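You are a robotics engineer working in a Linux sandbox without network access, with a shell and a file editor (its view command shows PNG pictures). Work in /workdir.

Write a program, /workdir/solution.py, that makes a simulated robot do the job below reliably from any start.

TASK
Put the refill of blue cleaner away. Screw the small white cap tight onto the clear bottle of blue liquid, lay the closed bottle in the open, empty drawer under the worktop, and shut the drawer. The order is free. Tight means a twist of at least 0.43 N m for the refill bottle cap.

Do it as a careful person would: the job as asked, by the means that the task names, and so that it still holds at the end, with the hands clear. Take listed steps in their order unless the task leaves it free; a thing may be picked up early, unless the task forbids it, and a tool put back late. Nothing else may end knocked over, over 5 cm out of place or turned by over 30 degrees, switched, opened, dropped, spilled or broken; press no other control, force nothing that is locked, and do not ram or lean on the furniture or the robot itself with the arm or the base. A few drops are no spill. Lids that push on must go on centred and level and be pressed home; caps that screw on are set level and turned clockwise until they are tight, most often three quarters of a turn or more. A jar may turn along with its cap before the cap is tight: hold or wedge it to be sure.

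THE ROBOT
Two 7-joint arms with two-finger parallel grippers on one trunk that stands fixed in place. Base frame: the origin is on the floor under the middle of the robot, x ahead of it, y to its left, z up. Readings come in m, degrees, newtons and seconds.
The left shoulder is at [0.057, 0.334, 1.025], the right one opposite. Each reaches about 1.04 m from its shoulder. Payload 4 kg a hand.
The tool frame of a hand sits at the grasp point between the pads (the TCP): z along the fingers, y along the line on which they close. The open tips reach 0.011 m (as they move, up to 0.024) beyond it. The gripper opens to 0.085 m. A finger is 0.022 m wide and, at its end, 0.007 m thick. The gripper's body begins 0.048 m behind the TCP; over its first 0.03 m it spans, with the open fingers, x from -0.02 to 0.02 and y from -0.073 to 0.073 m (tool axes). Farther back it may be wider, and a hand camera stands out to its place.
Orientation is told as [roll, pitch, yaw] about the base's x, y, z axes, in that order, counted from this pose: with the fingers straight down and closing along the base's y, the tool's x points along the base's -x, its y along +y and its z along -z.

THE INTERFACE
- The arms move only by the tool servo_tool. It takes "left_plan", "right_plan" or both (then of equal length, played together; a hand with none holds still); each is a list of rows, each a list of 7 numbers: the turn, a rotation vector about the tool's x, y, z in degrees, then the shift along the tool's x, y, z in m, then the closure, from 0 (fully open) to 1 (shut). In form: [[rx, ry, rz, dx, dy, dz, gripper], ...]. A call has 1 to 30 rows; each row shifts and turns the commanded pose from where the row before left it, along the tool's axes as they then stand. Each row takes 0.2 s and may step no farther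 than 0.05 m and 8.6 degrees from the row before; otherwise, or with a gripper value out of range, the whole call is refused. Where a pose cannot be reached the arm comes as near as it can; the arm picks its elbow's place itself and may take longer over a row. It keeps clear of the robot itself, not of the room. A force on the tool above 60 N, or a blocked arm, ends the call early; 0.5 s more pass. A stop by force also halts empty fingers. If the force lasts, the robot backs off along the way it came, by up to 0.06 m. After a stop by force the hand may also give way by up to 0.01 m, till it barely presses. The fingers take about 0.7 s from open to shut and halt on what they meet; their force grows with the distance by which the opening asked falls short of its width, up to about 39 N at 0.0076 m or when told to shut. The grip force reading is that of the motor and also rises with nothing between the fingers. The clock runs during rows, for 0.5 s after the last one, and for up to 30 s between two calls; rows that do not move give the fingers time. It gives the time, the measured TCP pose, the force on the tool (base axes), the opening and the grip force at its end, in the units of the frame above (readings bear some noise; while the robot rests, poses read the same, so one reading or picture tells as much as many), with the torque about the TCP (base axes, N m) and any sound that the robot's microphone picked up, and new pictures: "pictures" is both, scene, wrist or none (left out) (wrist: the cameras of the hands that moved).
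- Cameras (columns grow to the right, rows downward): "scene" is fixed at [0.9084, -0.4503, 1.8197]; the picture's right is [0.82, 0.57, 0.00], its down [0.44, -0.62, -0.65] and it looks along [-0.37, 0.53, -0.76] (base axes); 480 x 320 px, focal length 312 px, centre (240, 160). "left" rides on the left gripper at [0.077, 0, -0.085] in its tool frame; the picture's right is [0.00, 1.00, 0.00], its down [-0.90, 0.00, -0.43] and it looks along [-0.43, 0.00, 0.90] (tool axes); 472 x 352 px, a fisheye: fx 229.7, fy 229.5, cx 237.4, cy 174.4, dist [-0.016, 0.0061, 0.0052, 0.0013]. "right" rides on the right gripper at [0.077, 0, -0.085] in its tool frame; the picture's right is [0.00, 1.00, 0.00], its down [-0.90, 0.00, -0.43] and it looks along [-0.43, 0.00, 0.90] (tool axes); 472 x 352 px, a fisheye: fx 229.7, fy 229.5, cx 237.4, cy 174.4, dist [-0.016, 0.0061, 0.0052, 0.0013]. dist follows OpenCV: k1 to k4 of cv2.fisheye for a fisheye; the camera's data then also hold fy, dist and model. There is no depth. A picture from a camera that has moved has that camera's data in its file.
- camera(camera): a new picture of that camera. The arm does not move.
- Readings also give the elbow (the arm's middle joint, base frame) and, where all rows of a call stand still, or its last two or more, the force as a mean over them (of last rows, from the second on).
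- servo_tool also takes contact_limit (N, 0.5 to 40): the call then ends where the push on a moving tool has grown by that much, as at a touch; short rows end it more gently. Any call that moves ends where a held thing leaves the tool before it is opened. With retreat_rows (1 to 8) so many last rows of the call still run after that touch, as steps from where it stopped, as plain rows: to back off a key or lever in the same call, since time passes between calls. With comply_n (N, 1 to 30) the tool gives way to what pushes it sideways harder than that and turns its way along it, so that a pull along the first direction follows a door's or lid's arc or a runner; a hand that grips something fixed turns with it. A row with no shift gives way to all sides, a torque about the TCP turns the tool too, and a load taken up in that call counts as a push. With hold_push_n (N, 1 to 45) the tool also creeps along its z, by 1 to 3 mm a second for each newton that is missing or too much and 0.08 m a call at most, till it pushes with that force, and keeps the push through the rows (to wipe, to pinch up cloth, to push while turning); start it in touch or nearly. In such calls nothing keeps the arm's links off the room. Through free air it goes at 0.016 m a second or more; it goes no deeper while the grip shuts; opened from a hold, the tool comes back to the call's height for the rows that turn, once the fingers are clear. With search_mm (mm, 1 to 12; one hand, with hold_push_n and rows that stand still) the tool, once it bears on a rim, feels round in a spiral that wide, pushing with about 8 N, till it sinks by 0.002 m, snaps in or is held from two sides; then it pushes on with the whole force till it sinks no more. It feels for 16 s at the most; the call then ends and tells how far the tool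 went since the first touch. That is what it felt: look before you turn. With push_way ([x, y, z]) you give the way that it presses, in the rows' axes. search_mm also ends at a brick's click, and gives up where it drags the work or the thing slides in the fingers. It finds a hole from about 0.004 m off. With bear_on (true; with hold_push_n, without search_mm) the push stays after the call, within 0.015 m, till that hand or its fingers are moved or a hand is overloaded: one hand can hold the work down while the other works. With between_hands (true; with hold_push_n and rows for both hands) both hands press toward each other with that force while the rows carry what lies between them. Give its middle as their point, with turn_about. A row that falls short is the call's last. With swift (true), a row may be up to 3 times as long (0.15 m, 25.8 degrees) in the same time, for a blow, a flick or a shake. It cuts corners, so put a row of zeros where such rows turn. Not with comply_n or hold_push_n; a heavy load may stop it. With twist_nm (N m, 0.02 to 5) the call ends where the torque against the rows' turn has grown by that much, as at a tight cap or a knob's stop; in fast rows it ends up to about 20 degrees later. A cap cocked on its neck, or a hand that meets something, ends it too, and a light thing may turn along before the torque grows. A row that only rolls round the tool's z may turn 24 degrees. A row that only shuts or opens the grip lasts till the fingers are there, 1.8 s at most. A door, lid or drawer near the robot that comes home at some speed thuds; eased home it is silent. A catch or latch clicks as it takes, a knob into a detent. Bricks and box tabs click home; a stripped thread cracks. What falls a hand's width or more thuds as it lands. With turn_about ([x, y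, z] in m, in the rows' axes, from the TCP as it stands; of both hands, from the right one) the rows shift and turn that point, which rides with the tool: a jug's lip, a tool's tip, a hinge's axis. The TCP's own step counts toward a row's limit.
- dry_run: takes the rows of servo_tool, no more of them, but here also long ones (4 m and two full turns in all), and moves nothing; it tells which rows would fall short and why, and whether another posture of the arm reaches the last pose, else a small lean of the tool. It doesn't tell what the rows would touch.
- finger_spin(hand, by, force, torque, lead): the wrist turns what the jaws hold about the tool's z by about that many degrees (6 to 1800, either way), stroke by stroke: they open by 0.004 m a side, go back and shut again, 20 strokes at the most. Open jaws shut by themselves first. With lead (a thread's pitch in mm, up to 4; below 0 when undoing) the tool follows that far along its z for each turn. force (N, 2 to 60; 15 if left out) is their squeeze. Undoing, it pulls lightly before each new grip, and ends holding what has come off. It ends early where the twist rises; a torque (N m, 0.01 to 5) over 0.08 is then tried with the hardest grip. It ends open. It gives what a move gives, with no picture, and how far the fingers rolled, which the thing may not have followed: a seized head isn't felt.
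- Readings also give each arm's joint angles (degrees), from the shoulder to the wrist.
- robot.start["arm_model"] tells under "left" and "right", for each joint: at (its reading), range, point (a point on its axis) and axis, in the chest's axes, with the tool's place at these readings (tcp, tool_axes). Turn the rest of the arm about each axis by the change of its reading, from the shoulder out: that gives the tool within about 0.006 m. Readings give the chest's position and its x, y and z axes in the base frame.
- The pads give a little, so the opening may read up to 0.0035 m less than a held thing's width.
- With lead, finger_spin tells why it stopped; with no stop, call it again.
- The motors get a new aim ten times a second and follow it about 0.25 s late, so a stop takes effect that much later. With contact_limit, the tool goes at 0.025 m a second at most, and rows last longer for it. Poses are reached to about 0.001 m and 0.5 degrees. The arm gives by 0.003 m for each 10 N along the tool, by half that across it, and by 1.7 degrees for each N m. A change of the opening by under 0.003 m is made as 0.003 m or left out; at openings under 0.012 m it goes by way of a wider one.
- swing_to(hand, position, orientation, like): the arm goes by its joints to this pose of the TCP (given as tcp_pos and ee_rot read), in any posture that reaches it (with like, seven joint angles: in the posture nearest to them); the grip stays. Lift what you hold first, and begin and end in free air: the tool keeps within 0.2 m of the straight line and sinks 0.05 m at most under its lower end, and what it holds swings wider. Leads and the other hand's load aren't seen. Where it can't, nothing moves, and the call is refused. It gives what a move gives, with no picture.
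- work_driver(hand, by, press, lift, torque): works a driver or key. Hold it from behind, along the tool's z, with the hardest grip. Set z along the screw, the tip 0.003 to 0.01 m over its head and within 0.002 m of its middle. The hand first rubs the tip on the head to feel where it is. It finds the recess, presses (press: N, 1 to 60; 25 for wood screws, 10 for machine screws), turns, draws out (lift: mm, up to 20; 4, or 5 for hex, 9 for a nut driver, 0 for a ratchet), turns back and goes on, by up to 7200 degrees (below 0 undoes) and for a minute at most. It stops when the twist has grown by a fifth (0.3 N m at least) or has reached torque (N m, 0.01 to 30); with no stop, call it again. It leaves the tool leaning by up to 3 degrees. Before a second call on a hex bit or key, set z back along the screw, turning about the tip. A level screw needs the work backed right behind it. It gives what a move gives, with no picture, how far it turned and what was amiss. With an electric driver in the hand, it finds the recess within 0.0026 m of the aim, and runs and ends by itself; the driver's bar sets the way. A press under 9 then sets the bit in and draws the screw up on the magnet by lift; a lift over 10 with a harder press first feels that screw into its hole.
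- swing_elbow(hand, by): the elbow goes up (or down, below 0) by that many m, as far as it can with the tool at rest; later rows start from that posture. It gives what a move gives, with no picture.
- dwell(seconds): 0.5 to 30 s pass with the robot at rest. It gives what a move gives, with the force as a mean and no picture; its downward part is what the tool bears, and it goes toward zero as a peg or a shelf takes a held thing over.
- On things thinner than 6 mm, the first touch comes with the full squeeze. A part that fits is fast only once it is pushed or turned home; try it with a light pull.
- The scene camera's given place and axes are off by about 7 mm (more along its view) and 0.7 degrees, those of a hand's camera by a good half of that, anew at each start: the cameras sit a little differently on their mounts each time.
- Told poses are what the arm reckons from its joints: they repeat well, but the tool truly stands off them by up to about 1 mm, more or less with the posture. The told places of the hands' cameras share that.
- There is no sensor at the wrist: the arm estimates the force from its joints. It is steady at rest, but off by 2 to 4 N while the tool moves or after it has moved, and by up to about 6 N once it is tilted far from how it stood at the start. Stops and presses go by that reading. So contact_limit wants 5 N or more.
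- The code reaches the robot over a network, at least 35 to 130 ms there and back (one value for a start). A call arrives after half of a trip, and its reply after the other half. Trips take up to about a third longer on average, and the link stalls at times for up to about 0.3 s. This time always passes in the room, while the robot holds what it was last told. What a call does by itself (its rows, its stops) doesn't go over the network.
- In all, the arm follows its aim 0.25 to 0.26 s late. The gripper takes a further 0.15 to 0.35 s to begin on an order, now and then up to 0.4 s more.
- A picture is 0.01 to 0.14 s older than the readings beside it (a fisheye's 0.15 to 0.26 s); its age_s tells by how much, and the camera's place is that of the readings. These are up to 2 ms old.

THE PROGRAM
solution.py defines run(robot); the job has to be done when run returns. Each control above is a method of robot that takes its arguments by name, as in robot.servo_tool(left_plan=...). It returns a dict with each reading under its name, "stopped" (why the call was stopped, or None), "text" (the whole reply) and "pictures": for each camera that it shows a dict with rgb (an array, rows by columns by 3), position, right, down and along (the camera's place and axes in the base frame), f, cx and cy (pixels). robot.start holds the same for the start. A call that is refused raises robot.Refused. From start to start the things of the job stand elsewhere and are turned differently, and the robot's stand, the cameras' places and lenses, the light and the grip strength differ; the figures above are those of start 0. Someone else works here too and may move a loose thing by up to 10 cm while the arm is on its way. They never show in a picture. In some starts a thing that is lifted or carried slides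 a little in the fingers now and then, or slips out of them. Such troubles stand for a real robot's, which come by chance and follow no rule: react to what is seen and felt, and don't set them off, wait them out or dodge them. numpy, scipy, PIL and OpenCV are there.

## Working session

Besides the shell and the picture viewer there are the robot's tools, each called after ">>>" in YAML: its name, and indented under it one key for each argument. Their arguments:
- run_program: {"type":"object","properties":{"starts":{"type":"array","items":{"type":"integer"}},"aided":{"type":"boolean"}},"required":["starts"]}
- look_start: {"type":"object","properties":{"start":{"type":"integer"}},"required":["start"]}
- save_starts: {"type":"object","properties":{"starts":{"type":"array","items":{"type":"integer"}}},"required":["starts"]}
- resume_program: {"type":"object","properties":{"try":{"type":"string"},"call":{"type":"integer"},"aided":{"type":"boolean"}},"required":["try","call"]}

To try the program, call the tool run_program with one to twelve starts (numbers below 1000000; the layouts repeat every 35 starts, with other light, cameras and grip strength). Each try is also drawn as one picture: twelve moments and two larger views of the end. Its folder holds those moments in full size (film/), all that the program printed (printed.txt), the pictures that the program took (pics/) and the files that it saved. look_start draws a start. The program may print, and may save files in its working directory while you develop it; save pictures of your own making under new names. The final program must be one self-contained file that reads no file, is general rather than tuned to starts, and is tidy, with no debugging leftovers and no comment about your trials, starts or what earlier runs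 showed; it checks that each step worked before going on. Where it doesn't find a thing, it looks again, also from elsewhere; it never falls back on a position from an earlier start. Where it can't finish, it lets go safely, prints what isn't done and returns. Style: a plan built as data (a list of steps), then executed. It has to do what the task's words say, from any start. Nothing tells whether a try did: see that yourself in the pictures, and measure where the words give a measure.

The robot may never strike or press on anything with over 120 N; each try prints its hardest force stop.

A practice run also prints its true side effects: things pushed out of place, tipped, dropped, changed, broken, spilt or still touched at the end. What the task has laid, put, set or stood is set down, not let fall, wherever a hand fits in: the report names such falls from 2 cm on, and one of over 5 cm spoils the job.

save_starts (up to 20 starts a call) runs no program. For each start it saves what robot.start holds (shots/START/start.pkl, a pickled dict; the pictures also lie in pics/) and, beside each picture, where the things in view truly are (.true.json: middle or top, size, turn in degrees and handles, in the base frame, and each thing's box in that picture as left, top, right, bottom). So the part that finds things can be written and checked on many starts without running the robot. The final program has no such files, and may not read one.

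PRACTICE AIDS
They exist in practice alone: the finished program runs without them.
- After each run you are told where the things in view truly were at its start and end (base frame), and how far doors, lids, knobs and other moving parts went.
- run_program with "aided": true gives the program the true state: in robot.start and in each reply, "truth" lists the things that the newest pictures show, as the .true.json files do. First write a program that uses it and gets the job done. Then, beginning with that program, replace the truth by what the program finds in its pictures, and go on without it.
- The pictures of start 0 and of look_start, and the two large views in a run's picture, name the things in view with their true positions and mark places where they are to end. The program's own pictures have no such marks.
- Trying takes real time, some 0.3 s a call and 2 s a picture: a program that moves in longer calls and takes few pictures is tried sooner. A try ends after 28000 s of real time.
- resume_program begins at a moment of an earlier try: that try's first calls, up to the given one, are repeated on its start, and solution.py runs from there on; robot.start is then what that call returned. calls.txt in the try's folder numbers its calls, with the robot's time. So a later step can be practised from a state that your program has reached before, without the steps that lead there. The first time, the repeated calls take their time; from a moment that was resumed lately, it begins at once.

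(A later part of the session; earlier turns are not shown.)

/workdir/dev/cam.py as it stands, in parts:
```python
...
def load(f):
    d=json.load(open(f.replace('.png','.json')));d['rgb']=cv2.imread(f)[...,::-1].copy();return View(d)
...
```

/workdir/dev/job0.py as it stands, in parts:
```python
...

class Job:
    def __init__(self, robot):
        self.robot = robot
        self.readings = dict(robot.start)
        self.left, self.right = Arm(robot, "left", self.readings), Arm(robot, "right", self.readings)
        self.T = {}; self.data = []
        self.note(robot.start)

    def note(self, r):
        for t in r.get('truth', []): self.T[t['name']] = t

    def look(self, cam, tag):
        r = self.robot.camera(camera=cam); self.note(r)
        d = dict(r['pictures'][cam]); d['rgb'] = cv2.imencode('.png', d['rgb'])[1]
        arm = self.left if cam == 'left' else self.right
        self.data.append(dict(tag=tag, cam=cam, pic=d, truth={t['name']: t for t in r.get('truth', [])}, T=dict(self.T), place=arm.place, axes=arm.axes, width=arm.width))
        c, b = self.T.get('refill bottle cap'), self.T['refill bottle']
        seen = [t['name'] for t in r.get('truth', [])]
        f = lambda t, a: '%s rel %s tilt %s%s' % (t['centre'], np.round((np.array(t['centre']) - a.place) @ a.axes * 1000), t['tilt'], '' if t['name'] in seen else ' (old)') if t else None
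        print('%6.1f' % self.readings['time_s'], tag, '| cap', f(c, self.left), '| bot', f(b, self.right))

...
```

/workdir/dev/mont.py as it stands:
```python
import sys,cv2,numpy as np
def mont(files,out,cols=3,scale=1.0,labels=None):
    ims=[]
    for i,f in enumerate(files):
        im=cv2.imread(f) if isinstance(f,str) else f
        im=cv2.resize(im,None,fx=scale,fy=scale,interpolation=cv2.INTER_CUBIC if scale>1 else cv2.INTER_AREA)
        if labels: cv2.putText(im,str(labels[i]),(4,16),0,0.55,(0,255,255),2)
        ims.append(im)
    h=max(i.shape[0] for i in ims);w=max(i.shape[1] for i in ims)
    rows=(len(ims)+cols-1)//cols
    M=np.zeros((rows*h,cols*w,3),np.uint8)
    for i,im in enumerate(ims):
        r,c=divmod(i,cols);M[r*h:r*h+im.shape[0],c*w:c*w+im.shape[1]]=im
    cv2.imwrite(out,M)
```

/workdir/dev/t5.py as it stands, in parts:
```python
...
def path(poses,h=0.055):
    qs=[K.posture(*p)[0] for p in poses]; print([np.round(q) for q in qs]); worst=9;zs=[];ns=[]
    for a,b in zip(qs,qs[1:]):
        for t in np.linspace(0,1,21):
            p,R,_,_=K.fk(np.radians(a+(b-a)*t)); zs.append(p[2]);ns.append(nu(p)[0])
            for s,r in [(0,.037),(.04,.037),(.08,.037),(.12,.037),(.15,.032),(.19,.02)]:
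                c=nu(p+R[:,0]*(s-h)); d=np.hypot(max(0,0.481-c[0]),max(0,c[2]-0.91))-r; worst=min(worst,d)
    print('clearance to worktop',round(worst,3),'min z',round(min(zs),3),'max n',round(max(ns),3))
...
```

```bash
cd /workdir; head -50 runs/011_start0/printed.txt | cut -c1-330;  head -50 runs/011_start15/printed.txt | cut -c1-330; cat > dev/data.py <<'E'
import sys,glob,pickle,cv2,numpy as np
sys.path.insert(0,'/workdir/dev')
from mont import mont
def recs(pat='*',tag=None):
    out=[]
    for d in sorted(glob.glob('/workdir/runs/'+pat)):
        try: D=pickle.load(open(d+'/data.pkl','rb'))
        except Exception: continue
        for r in D:
            if tag is None or r['tag'] in tag.split(','):
                r['pic']['rgb']=cv2.imdecode(r['pic']['rgb'],1); r['run']=d.split('/')[-1]; out.append(r)
    return out
if __name__=='__main__':
    R=recs(sys.argv[1],None if sys.argv[2]=='all' else sys.argv[2])
    a=int(sys.argv[3]) if len(sys.argv)>3 else 0; z=int(sys.argv[4]) if len(sys.argv)>4 else 99
    cols=int(sys.argv[5]) if len(sys.argv)>5 else 4; sc=float(sys.argv[6]) if len(sys.argv)>6 else 1
    R=R[a:z]; print(len(R))
    mont([r['pic']['rgb'][...,::-1].copy() for r in R],'/workdir/dev/m1.png',cols,sc,[r['run'][:3]+'/'+r['run'][9:]+' '+r['tag'] for r in R])
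E
python dev/data.py '011_start0' all 0 20
```

```text
== survey
  17.7 overview | cap [0.595, 0.211, 0.918] rel [-109.   10.  286.] tilt 0 | bot [0.766, 0.187, 1.006] rel [ -44. -289.  236.] tilt 0
  17.7 stage | cap [0.595, 0.211, 0.918] rel [-109.   10.  286.] tilt 0 | bot [0.766, 0.187, 1.006] rel [ -44. -289.  236.] tilt 0
  17.7 scene | cap [0.595, 0.211, 0.918] rel [-109.   10.  286.] tilt 0 | bot [0.766, 0.187, 1.006] rel [ -44. -289.  236.] tilt 0
== take_cap
yaw 225 0.05500000000000001 radial 0.5480077814228553 gap 0.17267599717389795
  24.9 cap_high | cap [0.595, 0.211, 0.918] rel [ -0.  -0. 232.] tilt 0 | bot [0.766, 0.187, 1.006] rel [ -44. -289.  236.] tilt 0
  24.9 stage2 | cap [0.595, 0.211, 0.918] rel [ -0.  -0. 232.] tilt 0 | bot [0.766, 0.187, 1.006] rel [ -44. -289.  236.] tilt 0
  26.6 cap_110 | cap [0.595, 0.211, 0.918] rel [ -0.  -0. 102.] tilt 0 | bot [0.766, 0.187, 1.006] rel [ -44. -289.  237.] tilt 0
  27.6 cap_60 | cap [0.595, 0.211, 0.918] rel [-0.  0. 51.] tilt 0 | bot [0.766, 0.187, 1.006] rel [ -44. -289.  236.] tilt 0
width 0.0388
  32.7 cap_gripped | cap [0.595, 0.211, 0.918] rel [ 1.  0. 17.] tilt 0 | bot [0.766, 0.187, 1.006] rel [ -44. -289.  237.] tilt 0
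up None 0.0384
  34.9 cap_lifted | cap [0.594, 0.211, 1.137] rel [ 1. -0. 13.] tilt 0 | bot [0.766, 0.187, 1.006] rel [ -44. -289.  236.] tilt 0
  36.8 cap_wait | cap [0.489, 0.233, 1.168] rel [ 1. -1. 12.] tilt 0 | bot [0.766, 0.187, 1.006] rel [ -44. -289.  237.] tilt 0
== place_bottle
  36.8 stage3 | cap [0.489, 0.233, 1.168] rel [ 1. -1. 12.] tilt 0 | bot [0.766, 0.187, 1.006] rel [ -44. -289.  237.] tilt 0
  40.0 bottle_140 | cap [0.489, 0.234, 1.168] rel [ 0.  0. 12.] tilt 0 | bot [0.766, 0.187, 1.006] rel [-12.  -2. 140.] tilt 0
  41.0 bottle_80 | cap [0.489, 0.234, 1.168] rel [ 0.  0. 12.] tilt 0 | bot [0.766, 0.187, 1.006] rel [-11.  -0.  80.] tilt 0
width 0.0604
  45.1 bottle_gripped | cap [0.489, 0.233, 1.168] rel [ 1. -1. 12.] tilt 0 | bot [0.767, 0.188, 1.006] rel [-13.  -0.  -1.] tilt 0
  46.4 bottle_lifted | cap [0.489, 0.233, 1.168] rel [ 1. -1. 12.] tilt 0 | bot [0.767, 0.188, 1.024] rel [-12.  -0.  -1.] tilt 0
  48.8 bottle_carried | cap [0.489, 0.233, 1.168] rel [ 1. -0. 12.] tilt 0 | bot [0.596, 0.189, 1.027] rel [-12.   1.  -1.] tilt 0
down stopped in row 10 (right hand): the force on the tool changed by as much as was asked; the commanded pose now lies on the row's line, as far along as the tool got [0.5972 0.1896 1.0186] [0.9 3.4 0.4]
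  53.0 bottle_released | cap [0.489, 0.233, 1.168] rel [ 1. -1. 12.] tilt 0 | bot [0.596, 0.189, 1.006] rel [-13.  -0.  -1.] tilt 0
  54.0 neck_open | cap [0.489, 0.233, 1.168] rel [ 1. -1. 12.] tilt 0 | bot [0.596, 0.189, 1.006] rel [-10.  -1.  -3.] tilt 0
width 0.0604
  55.9 neck | cap [0.489, 0.233, 1.168] rel [ 1. -1. 12.] tilt 0 | bot [0.598, 0.19, 1.006] rel [-11.   0.  -1.] tilt 0
== seat_cap
  55.9 cap_wait2 | cap [0.489, 0.233, 1.168] rel [ 1. -1. 12.] tilt 0 | bot [0.598, 0.19, 1.006] rel [-11.   0.  -1.] tilt 0
  58.0 cap_over | cap [0.597, 0.19, 1.137] rel [ 1.  0. 12.] tilt 0 | bot [0.598, 0.19, 1.006] rel [-11.   0.  -1.] tilt 0
  58.0 neck_under | cap [0.597, 0.19, 1.137] rel [ 1.  0. 12.] tilt 0 | bot [0.598, 0.19, 1.006] rel [-11.   0.  -1.] tilt 0
  59.1 neck_near | cap [0.599, 0.19, 1.123] rel [ 0. -0. 12.] tilt 0 | bot [0.598, 0.19, 1.006] rel [-11.   0.  -1.] tilt 0
touch stopped in row 16 (left hand): the force on the tool changed by as much as was asked; the commanded pose now lies on the row's line, as far along as the tool got [0.5987 0.1911 1.1123] [-0.8  1.2  0.3]
  62.9 seated | cap [0.598, 0.19, 1.101] rel [ 1. -0. 11.] tilt 0 | bot [0.598, 0.19, 1.006] rel [-11.  -0.  -1.] tilt 0
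  64.3 seated_open | cap [0.598, 0.19, 1.101] rel [ 2.  0. 11.] tilt 0 | bot [0.598, 0.19, 1.006] rel [-11.  -0.  -1.] tilt 0
  64.3 seated_open_l | cap [0.598, 0.19, 1.101] rel [ 2.  0. 11.] tilt 0 | bot [0.598, 0.19, 1.006] rel [-11.  -0.  -1.] tilt 0
== tighten
{'stopped': 'the twist at the wrist rose to the torque asked for', 'time_s': 107.2, 'fingers rolled': 336.0, 'strokes': 4} [0.5979 0.1899 1.1151] [ 13.2  35.7  -2.1  43.7   0.4 100.3  56. ]
 107.2 tight | cap [0.598, 0.19, 1.097] rel [-0. -0. 18.] tilt 0 | bot [0.598, 0.19, 1.006] rel [-11.  -0.  -1.] tilt 0
pull [ 1.9  1.5 -0.9] [ 2.2  1.2 -6.9] 0.0388 [0.5979 0.1902 1.1164]
 115.5 capped | cap [0.598, 0.191, 1.097] rel [-1.  0. 52.] tilt 0 | bot [0.598, 0.191, 1.006] rel [-11.  -1.  -1.] tilt 0
== lay_bottle
 122.5 low_open | cap [0.598, 0.19, 1.097] rel [ 81. 145. 149.] tilt 0 | bot [0.598, 0.19, 1.006] rel [28. -0. -1.] tilt 0
width 0.0596
 125.0 low_gripped | cap [0.599, 0.192, 1.097] rel [ 82. 143. 149.] tilt 0 | bot [0.6, 0.192, 1.006] rel [28.  0.  1.] tilt 0
 127.0 low_lifted | cap [0.6, 0.192, 1.123] rel [ 90. 143. 124.] tilt 0 | bot [0.6, 0.192, 1.032] rel [29. -0.  1.] tilt 0
 131.1 over_drawer | cap [0.644, -0.139, 1.126] rel [129. 474. 131.] tilt 2 | bot [0.647, -0.138, 1.034] rel [25. -1. -0.] tilt 2
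 137.7 tipped | cap [0.696, -0.167, 0.963] rel [138. 503. 302.] tilt 68 | bot [0.614, -0.188, 0.929] rel [25.  0.  0.] tilt 68
 140.4 above_floor | cap [0.672, -0.113, 0.828] rel [ 81. 449. 427.] tilt 85 | bot [0.608, -0.177, 0.82] rel [24. -0.  2.] tilt 85
== survey
  18.2 overview | cap [0.694, 0.112, 0.918] rel [ -14. -125.  341.] tilt 0 | bot [0.863, -0.132, 1.006] rel [-44.  43. 236.] tilt 0
  18.2 stage | cap [0.694, 0.112, 0.918] rel [ -14. -125.  341.] tilt 0 | bot [0.863, -0.132, 1.006] rel [-44.  43. 236.] tilt 0
  18.2 scene | cap [0.694, 0.112, 0.918] rel [ -14. -125.  341.] tilt 0 | bot [0.863, -0.132, 1.006] rel [-44.  43. 236.] tilt 0
== take_cap
yaw 225 0.05500000000000001 radial 0.6703989052049534 gap 0.2968113879216901
  25.2 cap_high | cap [0.694, 0.112, 0.918] rel [ 28.  57. 223.] tilt 0 | bot [0.863, -0.132, 1.006] rel [-44.  43. 236.] tilt 0
  25.2 stage2 | cap [0.694, 0.112, 0.918] rel [ 28.  57. 223.] tilt 0 | bot [0.863, -0.132, 1.006] rel [-44.  43. 236.] tilt 0
  27.2 cap_110 | cap [0.694, 0.112, 0.918] rel [  1.   3. 102.] tilt 0 | bot [0.863, -0.132, 1.006] rel [-44.  43. 236.] tilt 0
  28.4 cap_60 | cap [0.694, 0.112, 0.918] rel [ 1. -1. 53.] tilt 0 | bot [0.863, -0.132, 1.006] rel [-44.  43. 236.] tilt 0
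width 0.0387
  34.1 cap_gripped | cap [0.694, 0.112, 0.918] rel [-0.  1. 17.] tilt 0 | bot [0.863, -0.132, 1.006] rel [-44.  43. 236.] tilt 0
up None 0.0387
  36.4 cap_lifted | cap [0.699, 0.111, 1.132] rel [ 0. -0. 17.] tilt 16 | bot [0.863, -0.132, 1.006] rel [-44.  43. 236.] tilt 0
  39.0 cap_wait | cap [0.476, 0.187, 1.163] rel [-0.  0. 17.] tilt 1 | bot [0.863, -0.132, 1.006] rel [-44.  43. 236.] tilt 0
== place_bottle
  39.0 stage3 | cap [0.476, 0.187, 1.163] rel [-0.  0. 17.] tilt 0 | bot [0.863, -0.132, 1.006] rel [-44.  43. 236.] tilt 0
  40.8 bottle_140 | cap [0.476, 0.187, 1.163] rel [-0.  0. 17.] tilt 1 | bot [0.863, -0.132, 1.006] rel [-11.  -0. 139.] tilt 0
  41.9 bottle_80 | cap [0.476, 0.187, 1.163] rel [-0.  0. 17.] tilt 1 | bot [0.863, -0.132, 1.006] rel [-11.   0.  81.] tilt 0
width 0.0607
  46.3 bottle_gripped | cap [0.476, 0.187, 1.163] rel [-0.  0. 17.] tilt 1 | bot [0.865, -0.132, 1.006] rel [-12.  -0.  -1.] tilt 0
  47.7 bottle_lifted | cap [0.476, 0.187, 1.163] rel [-0.  0. 17.] tilt 1 | bot [0.865, -0.132, 1.025] rel [-11.   0.  -1.] tilt 0
  52.6 bottle_carried | cap [0.476, 0.187, 1.163] rel [-0.  0. 17.] tilt 1 | bot [0.596, 0.189, 1.027] rel [-12.  -0.  -1.] tilt 0
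down stopped in row 11 (right hand): the force on the tool changed by as much as was asked; the commanded pose now lies on the row's line, as far along as the tool got [0.5976 0.1896 1.0178] [-1.6  4.2 -4. ]
  56.7 bottle_released | cap [0.476, 0.187, 1.163] rel [-0.  0. 17.] tilt 1 | bot [0.597, 0.189, 1.006] rel [-11.  -0.   0.] tilt 0
  57.6 neck_open | cap [0.476, 0.187, 1.163] rel [-0.  0. 17.] tilt 1 | bot [0.597, 0.189, 1.006] rel [-11.   0.  -3.] tilt 0
width 0.0607
  59.7 neck | cap [0.476, 0.187, 1.163] rel [-0.  0. 17.] tilt 1 | bot [0.598, 0.19, 1.006] rel [-12.  -0.  -2.] tilt 0
== seat_cap
  59.7 cap_wait2 | cap [0.476, 0.187, 1.163] rel [-0.  0. 17.] tilt 1 | bot [0.598, 0.19, 1.006] rel [-12.  -0.  -2.] tilt 0
  61.9 cap_over | cap [0.598, 0.19, 1.132] rel [ 0.  0. 17.] tilt 0 | bot [0.598, 0.19, 1.006] rel [-12.  -0.  -2.] tilt 0
  61.9 neck_under | cap [0.598, 0.19, 1.132] rel [ 0.  0. 17.] tilt 0 | bot [0.598, 0.19, 1.006] rel [-12.  -0.  -2.] tilt 0
  63.2 neck_near | cap [0.598, 0.19, 1.117] rel [-0. -0. 18.] tilt 1 | bot [0.598, 0.19, 1.006] rel [-12.  -0.  -2.] tilt 0
touch stopped in row 12 (left hand): the force on the tool changed by as much as was asked; the commanded pose now lies on the row's line, as far along as the tool got [0.5972 0.1898 1.1176] [ 1.  -0.7  0.5]
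  66.3 seated | cap [0.597, 0.19, 1.101] rel [ 0.  0. 17.] tilt 0 | bot [0.597, 0.19, 1.006] rel [-12.  -0.  -3.] tilt 0
  67.7 seated_open | cap [0.598, 0.19, 1.1] rel [-1. -0. 18.] tilt 0 | bot [0.598, 0.19, 1.006] rel [-12.   0.  -2.] tilt 0
  67.7 seated_open_l | cap [0.598, 0.19, 1.1] rel [-1. -0. 18.] tilt 0 | bot [0.598, 0.19, 1.006] rel [-12.   0.  -2.] tilt 0
== tighten
{'stopped': 'the twist at the wrist rose to the torque asked for', 'time_s': 109.9, 'fingers rolled': 336.0, 'strokes': 4} [0.5982 0.1897 1.1154] [ 14.6  36.7  -0.6  41.8   0.9 102.2  57.5]
 109.9 tight | cap [0.597, 0.189, 1.098] rel [ 1.  1. 17.] tilt 0 | bot [0.597, 0.189, 1.006] rel [-12.   0.  -4.] tilt 0
pull [ 0.1 -0.1  1.3] [ 0.1 -0.1 -6.7] 0.0387 [0.5985 0.19   1.1163]
 118.6 capped | cap [0.597, 0.189, 1.098] rel [ 1.  1. 51.] tilt 0 | bot [0.597, 0.189, 1.006] rel [-12.   0.  -3.] tilt 0
== lay_bottle
 125.2 low_open | cap [0.597, 0.19, 1.097] rel [ 81. 144. 148.] tilt 0 | bot [0.597, 0.19, 1.006] rel [28. -1. -3.] tilt 0
width 0.0605
 127.7 low_gripped | cap [0.598, 0.19, 1.098] rel [ 82. 144. 147.] tilt 0 | bot [0.598, 0.19, 1.006] rel [28. -0. -2.] tilt 0
 129.7 low_lifted | cap [0.598, 0.19, 1.123] rel [ 88. 144. 123.] tilt 0 | bot [0.598, 0.19, 1.031] rel [27. -0. -2.] tilt 0
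 133.8 over_drawer | cap [0.646, -0.138, 1.129] rel [135. 472. 129.] tilt 0 | bot [0.646, -0.138, 1.038] rel [28. -0. -2.] tilt 0
 140.5 tipped | cap [0.7, -0.166, 0.964] rel [145. 501. 302.] tilt 70 | bot [0.617, -0.188, 0.932] rel [28.  1. -2.] tilt 70
 143.2 above_floor | cap [0.675, -0.108, 0.823] rel [ 85. 443. 432.] tilt 90 | bot [0.61, -0.173, 0.823] rel [28. -0. -1.] tilt 90
20
```

View /workdir/dev/m1.png

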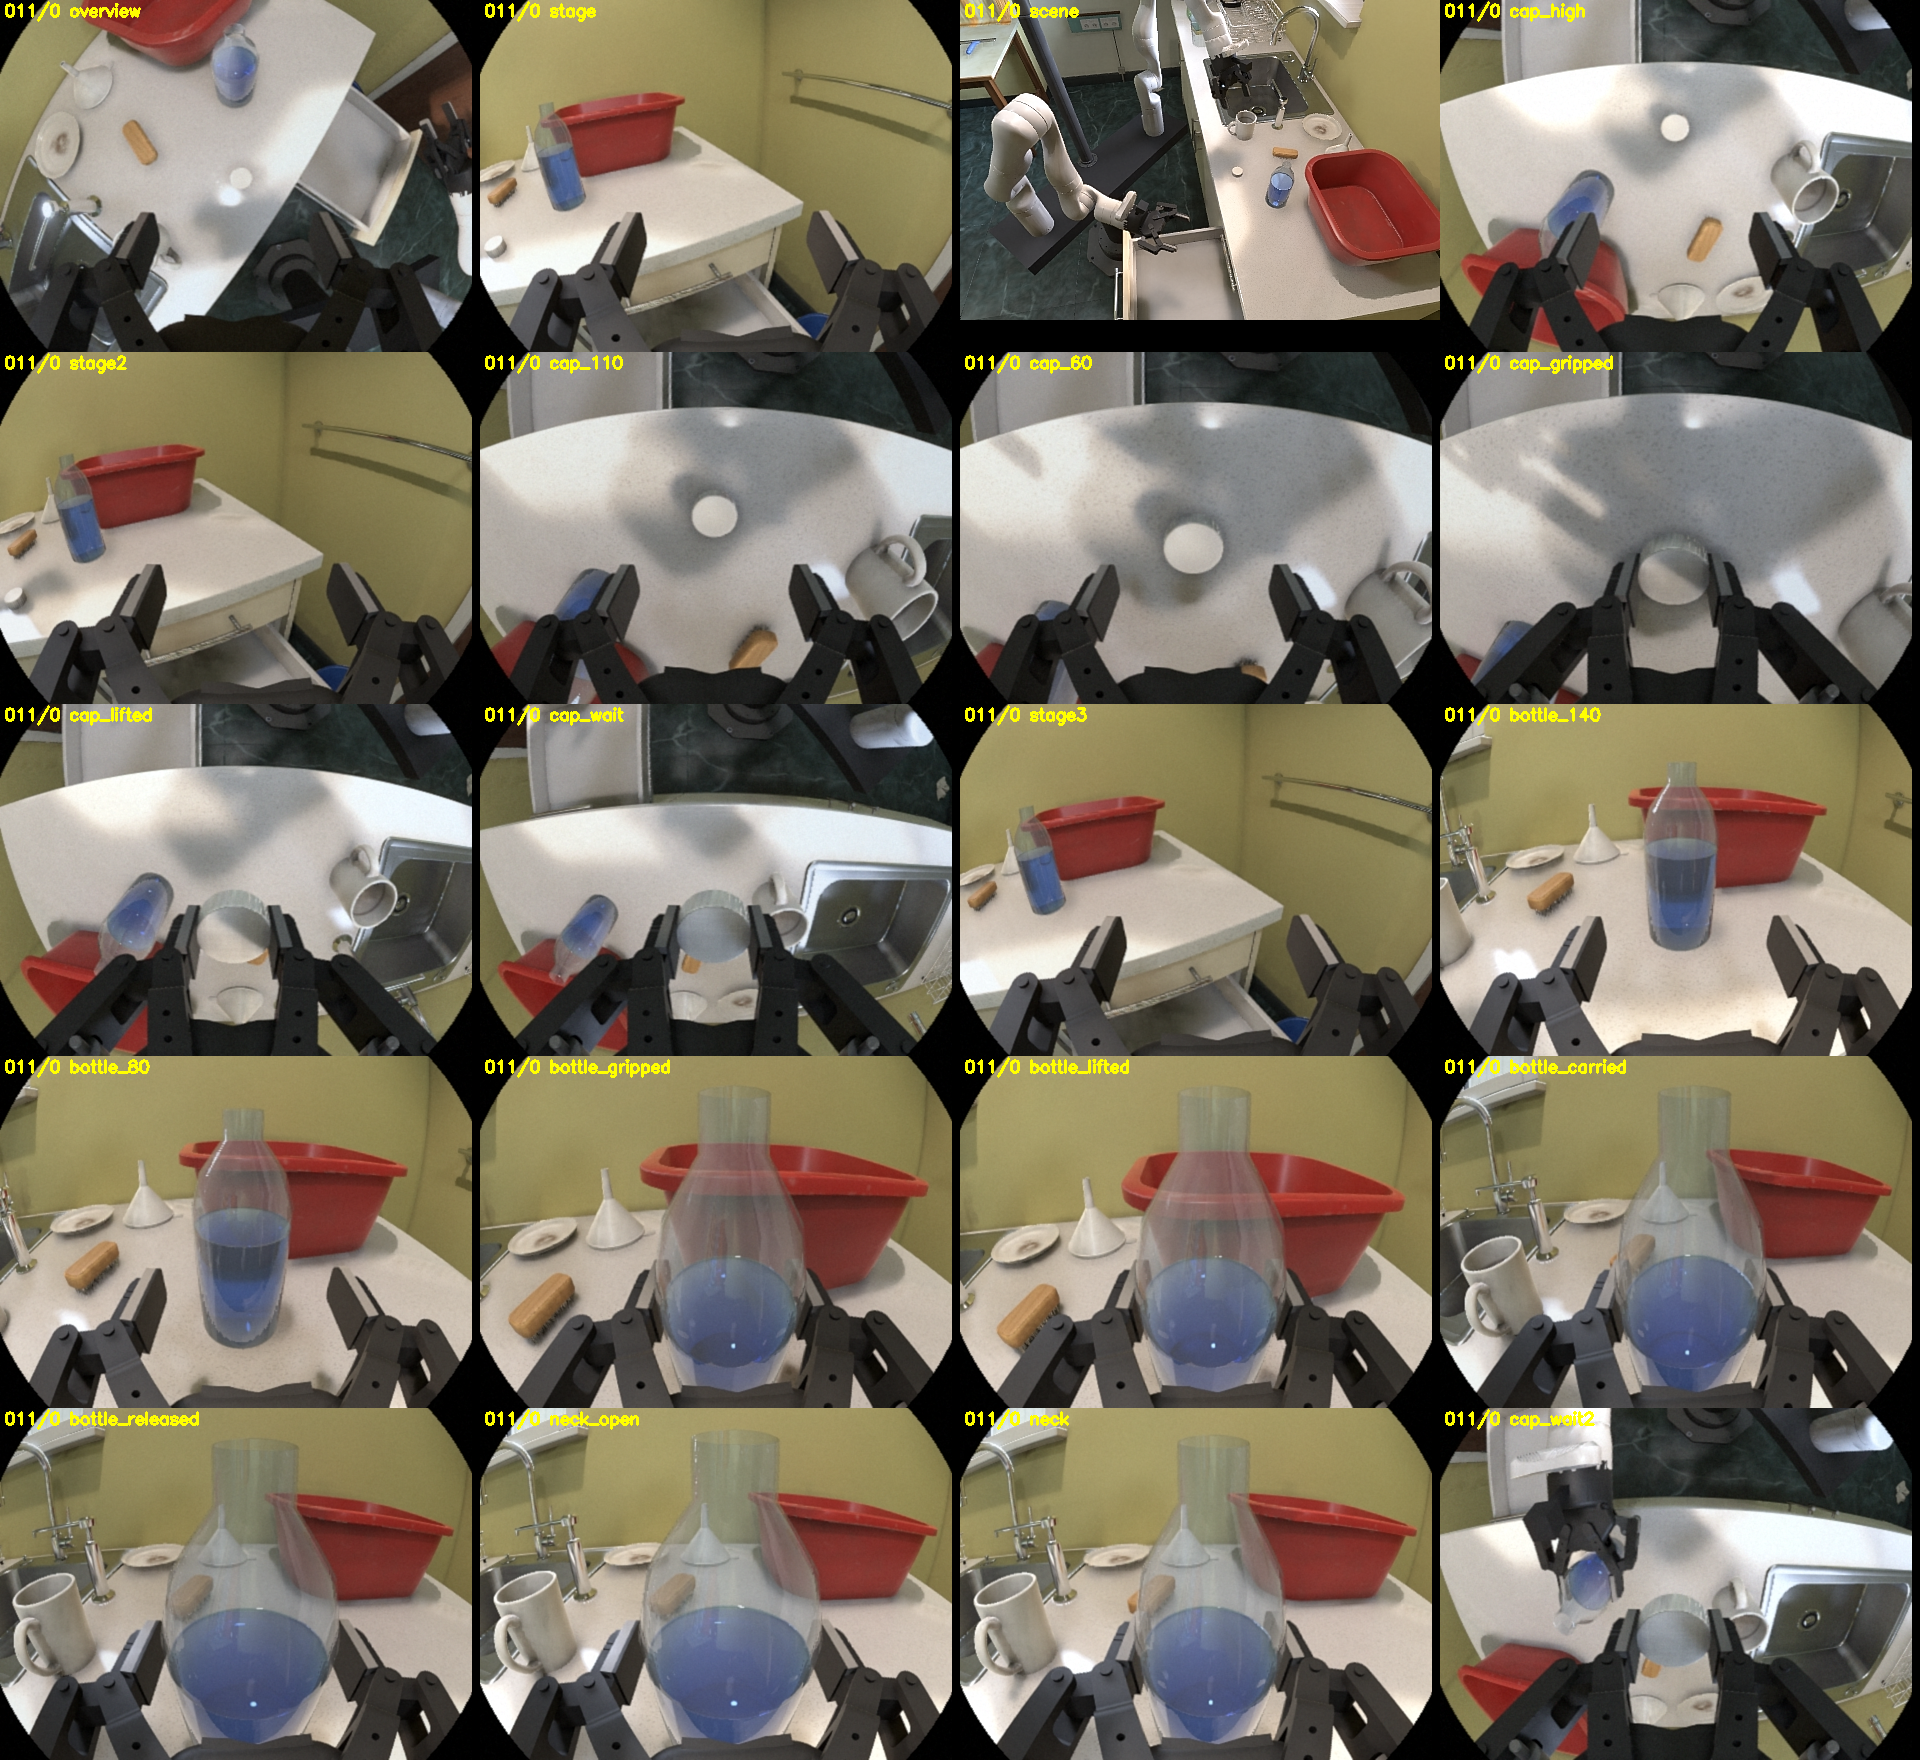

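```bash
cd /workdir; python dev/data.py '011_start0' all 20 44 5 0.8
```

```text
22
```

View /workdir/dev/m1.png

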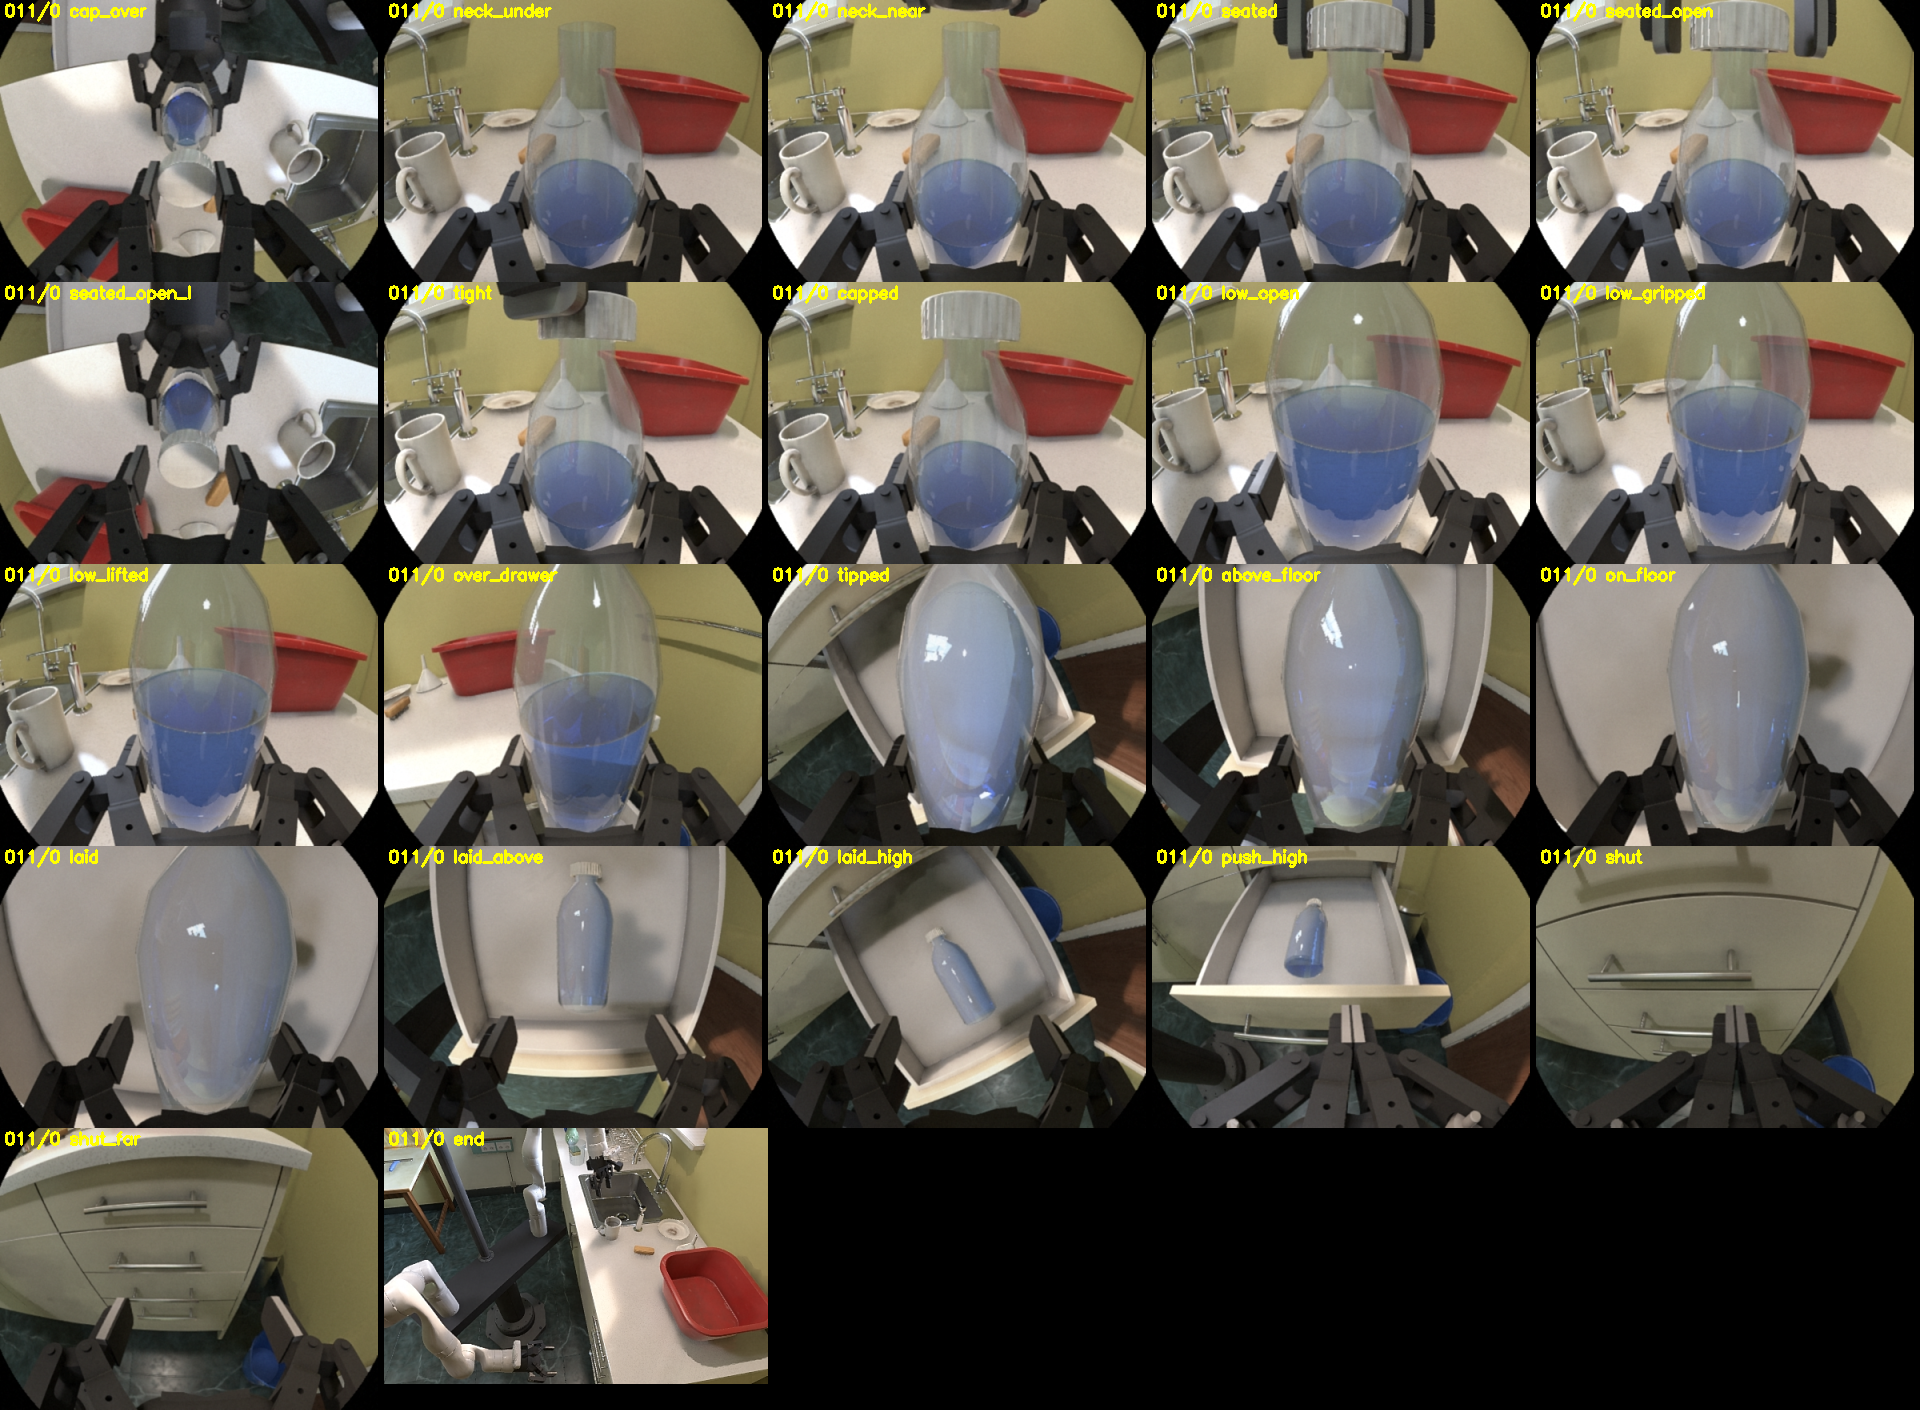

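```bash
cd /workdir; python - <<'E'
s=open('dev/job0.py').read()
s=s.replace("""        r = self.robot.camera(camera=cam); self.note(r)
        d = dict(r['pictures'][cam]); d['rgb'] = cv2.imencode('.png', d['rgb'])[1]
        arm = self.left if cam == 'left' else self.right
        self.data.append(dict(""","""        skip = tag in ('scene', 'cap_lifted', 'cap_wait', 'bottle_gripped', 'bottle_lifted', 'bottle_carried', 'neck_under', 'neck_near', 'seated', 'tight', 'low_gripped', 'low_lifted', 'over_drawer', 'tipped', 'above_floor', 'on_floor', 'laid', 'laid_high', 'shut', 'end')
        r = self.readings if skip else self.robot.camera(camera=cam)
        self.note(r)
        arm = self.left if cam == 'left' else self.right
        if not skip: d = dict(r['pictures'][cam]); d['rgb'] = cv2.imencode('.png', d['rgb'])[1]
        if not skip: self.data.append(dict(""")
s=s.replace("class Job:","""_F = open('details.txt', 'w'); _print = print
def print(*a):
    _print(*a, file=_F, flush=True)
    if a and str(a[0]).split()[0] in ('FAILED', 'SEARCH', 'CAP', 'BOTTLE'): _print(*a)


class Job:""")
open('dev/job0.py','w').write(s)
E
cat dev/core.py dev/job0.py > solution.py
```

```text
(no output)
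```

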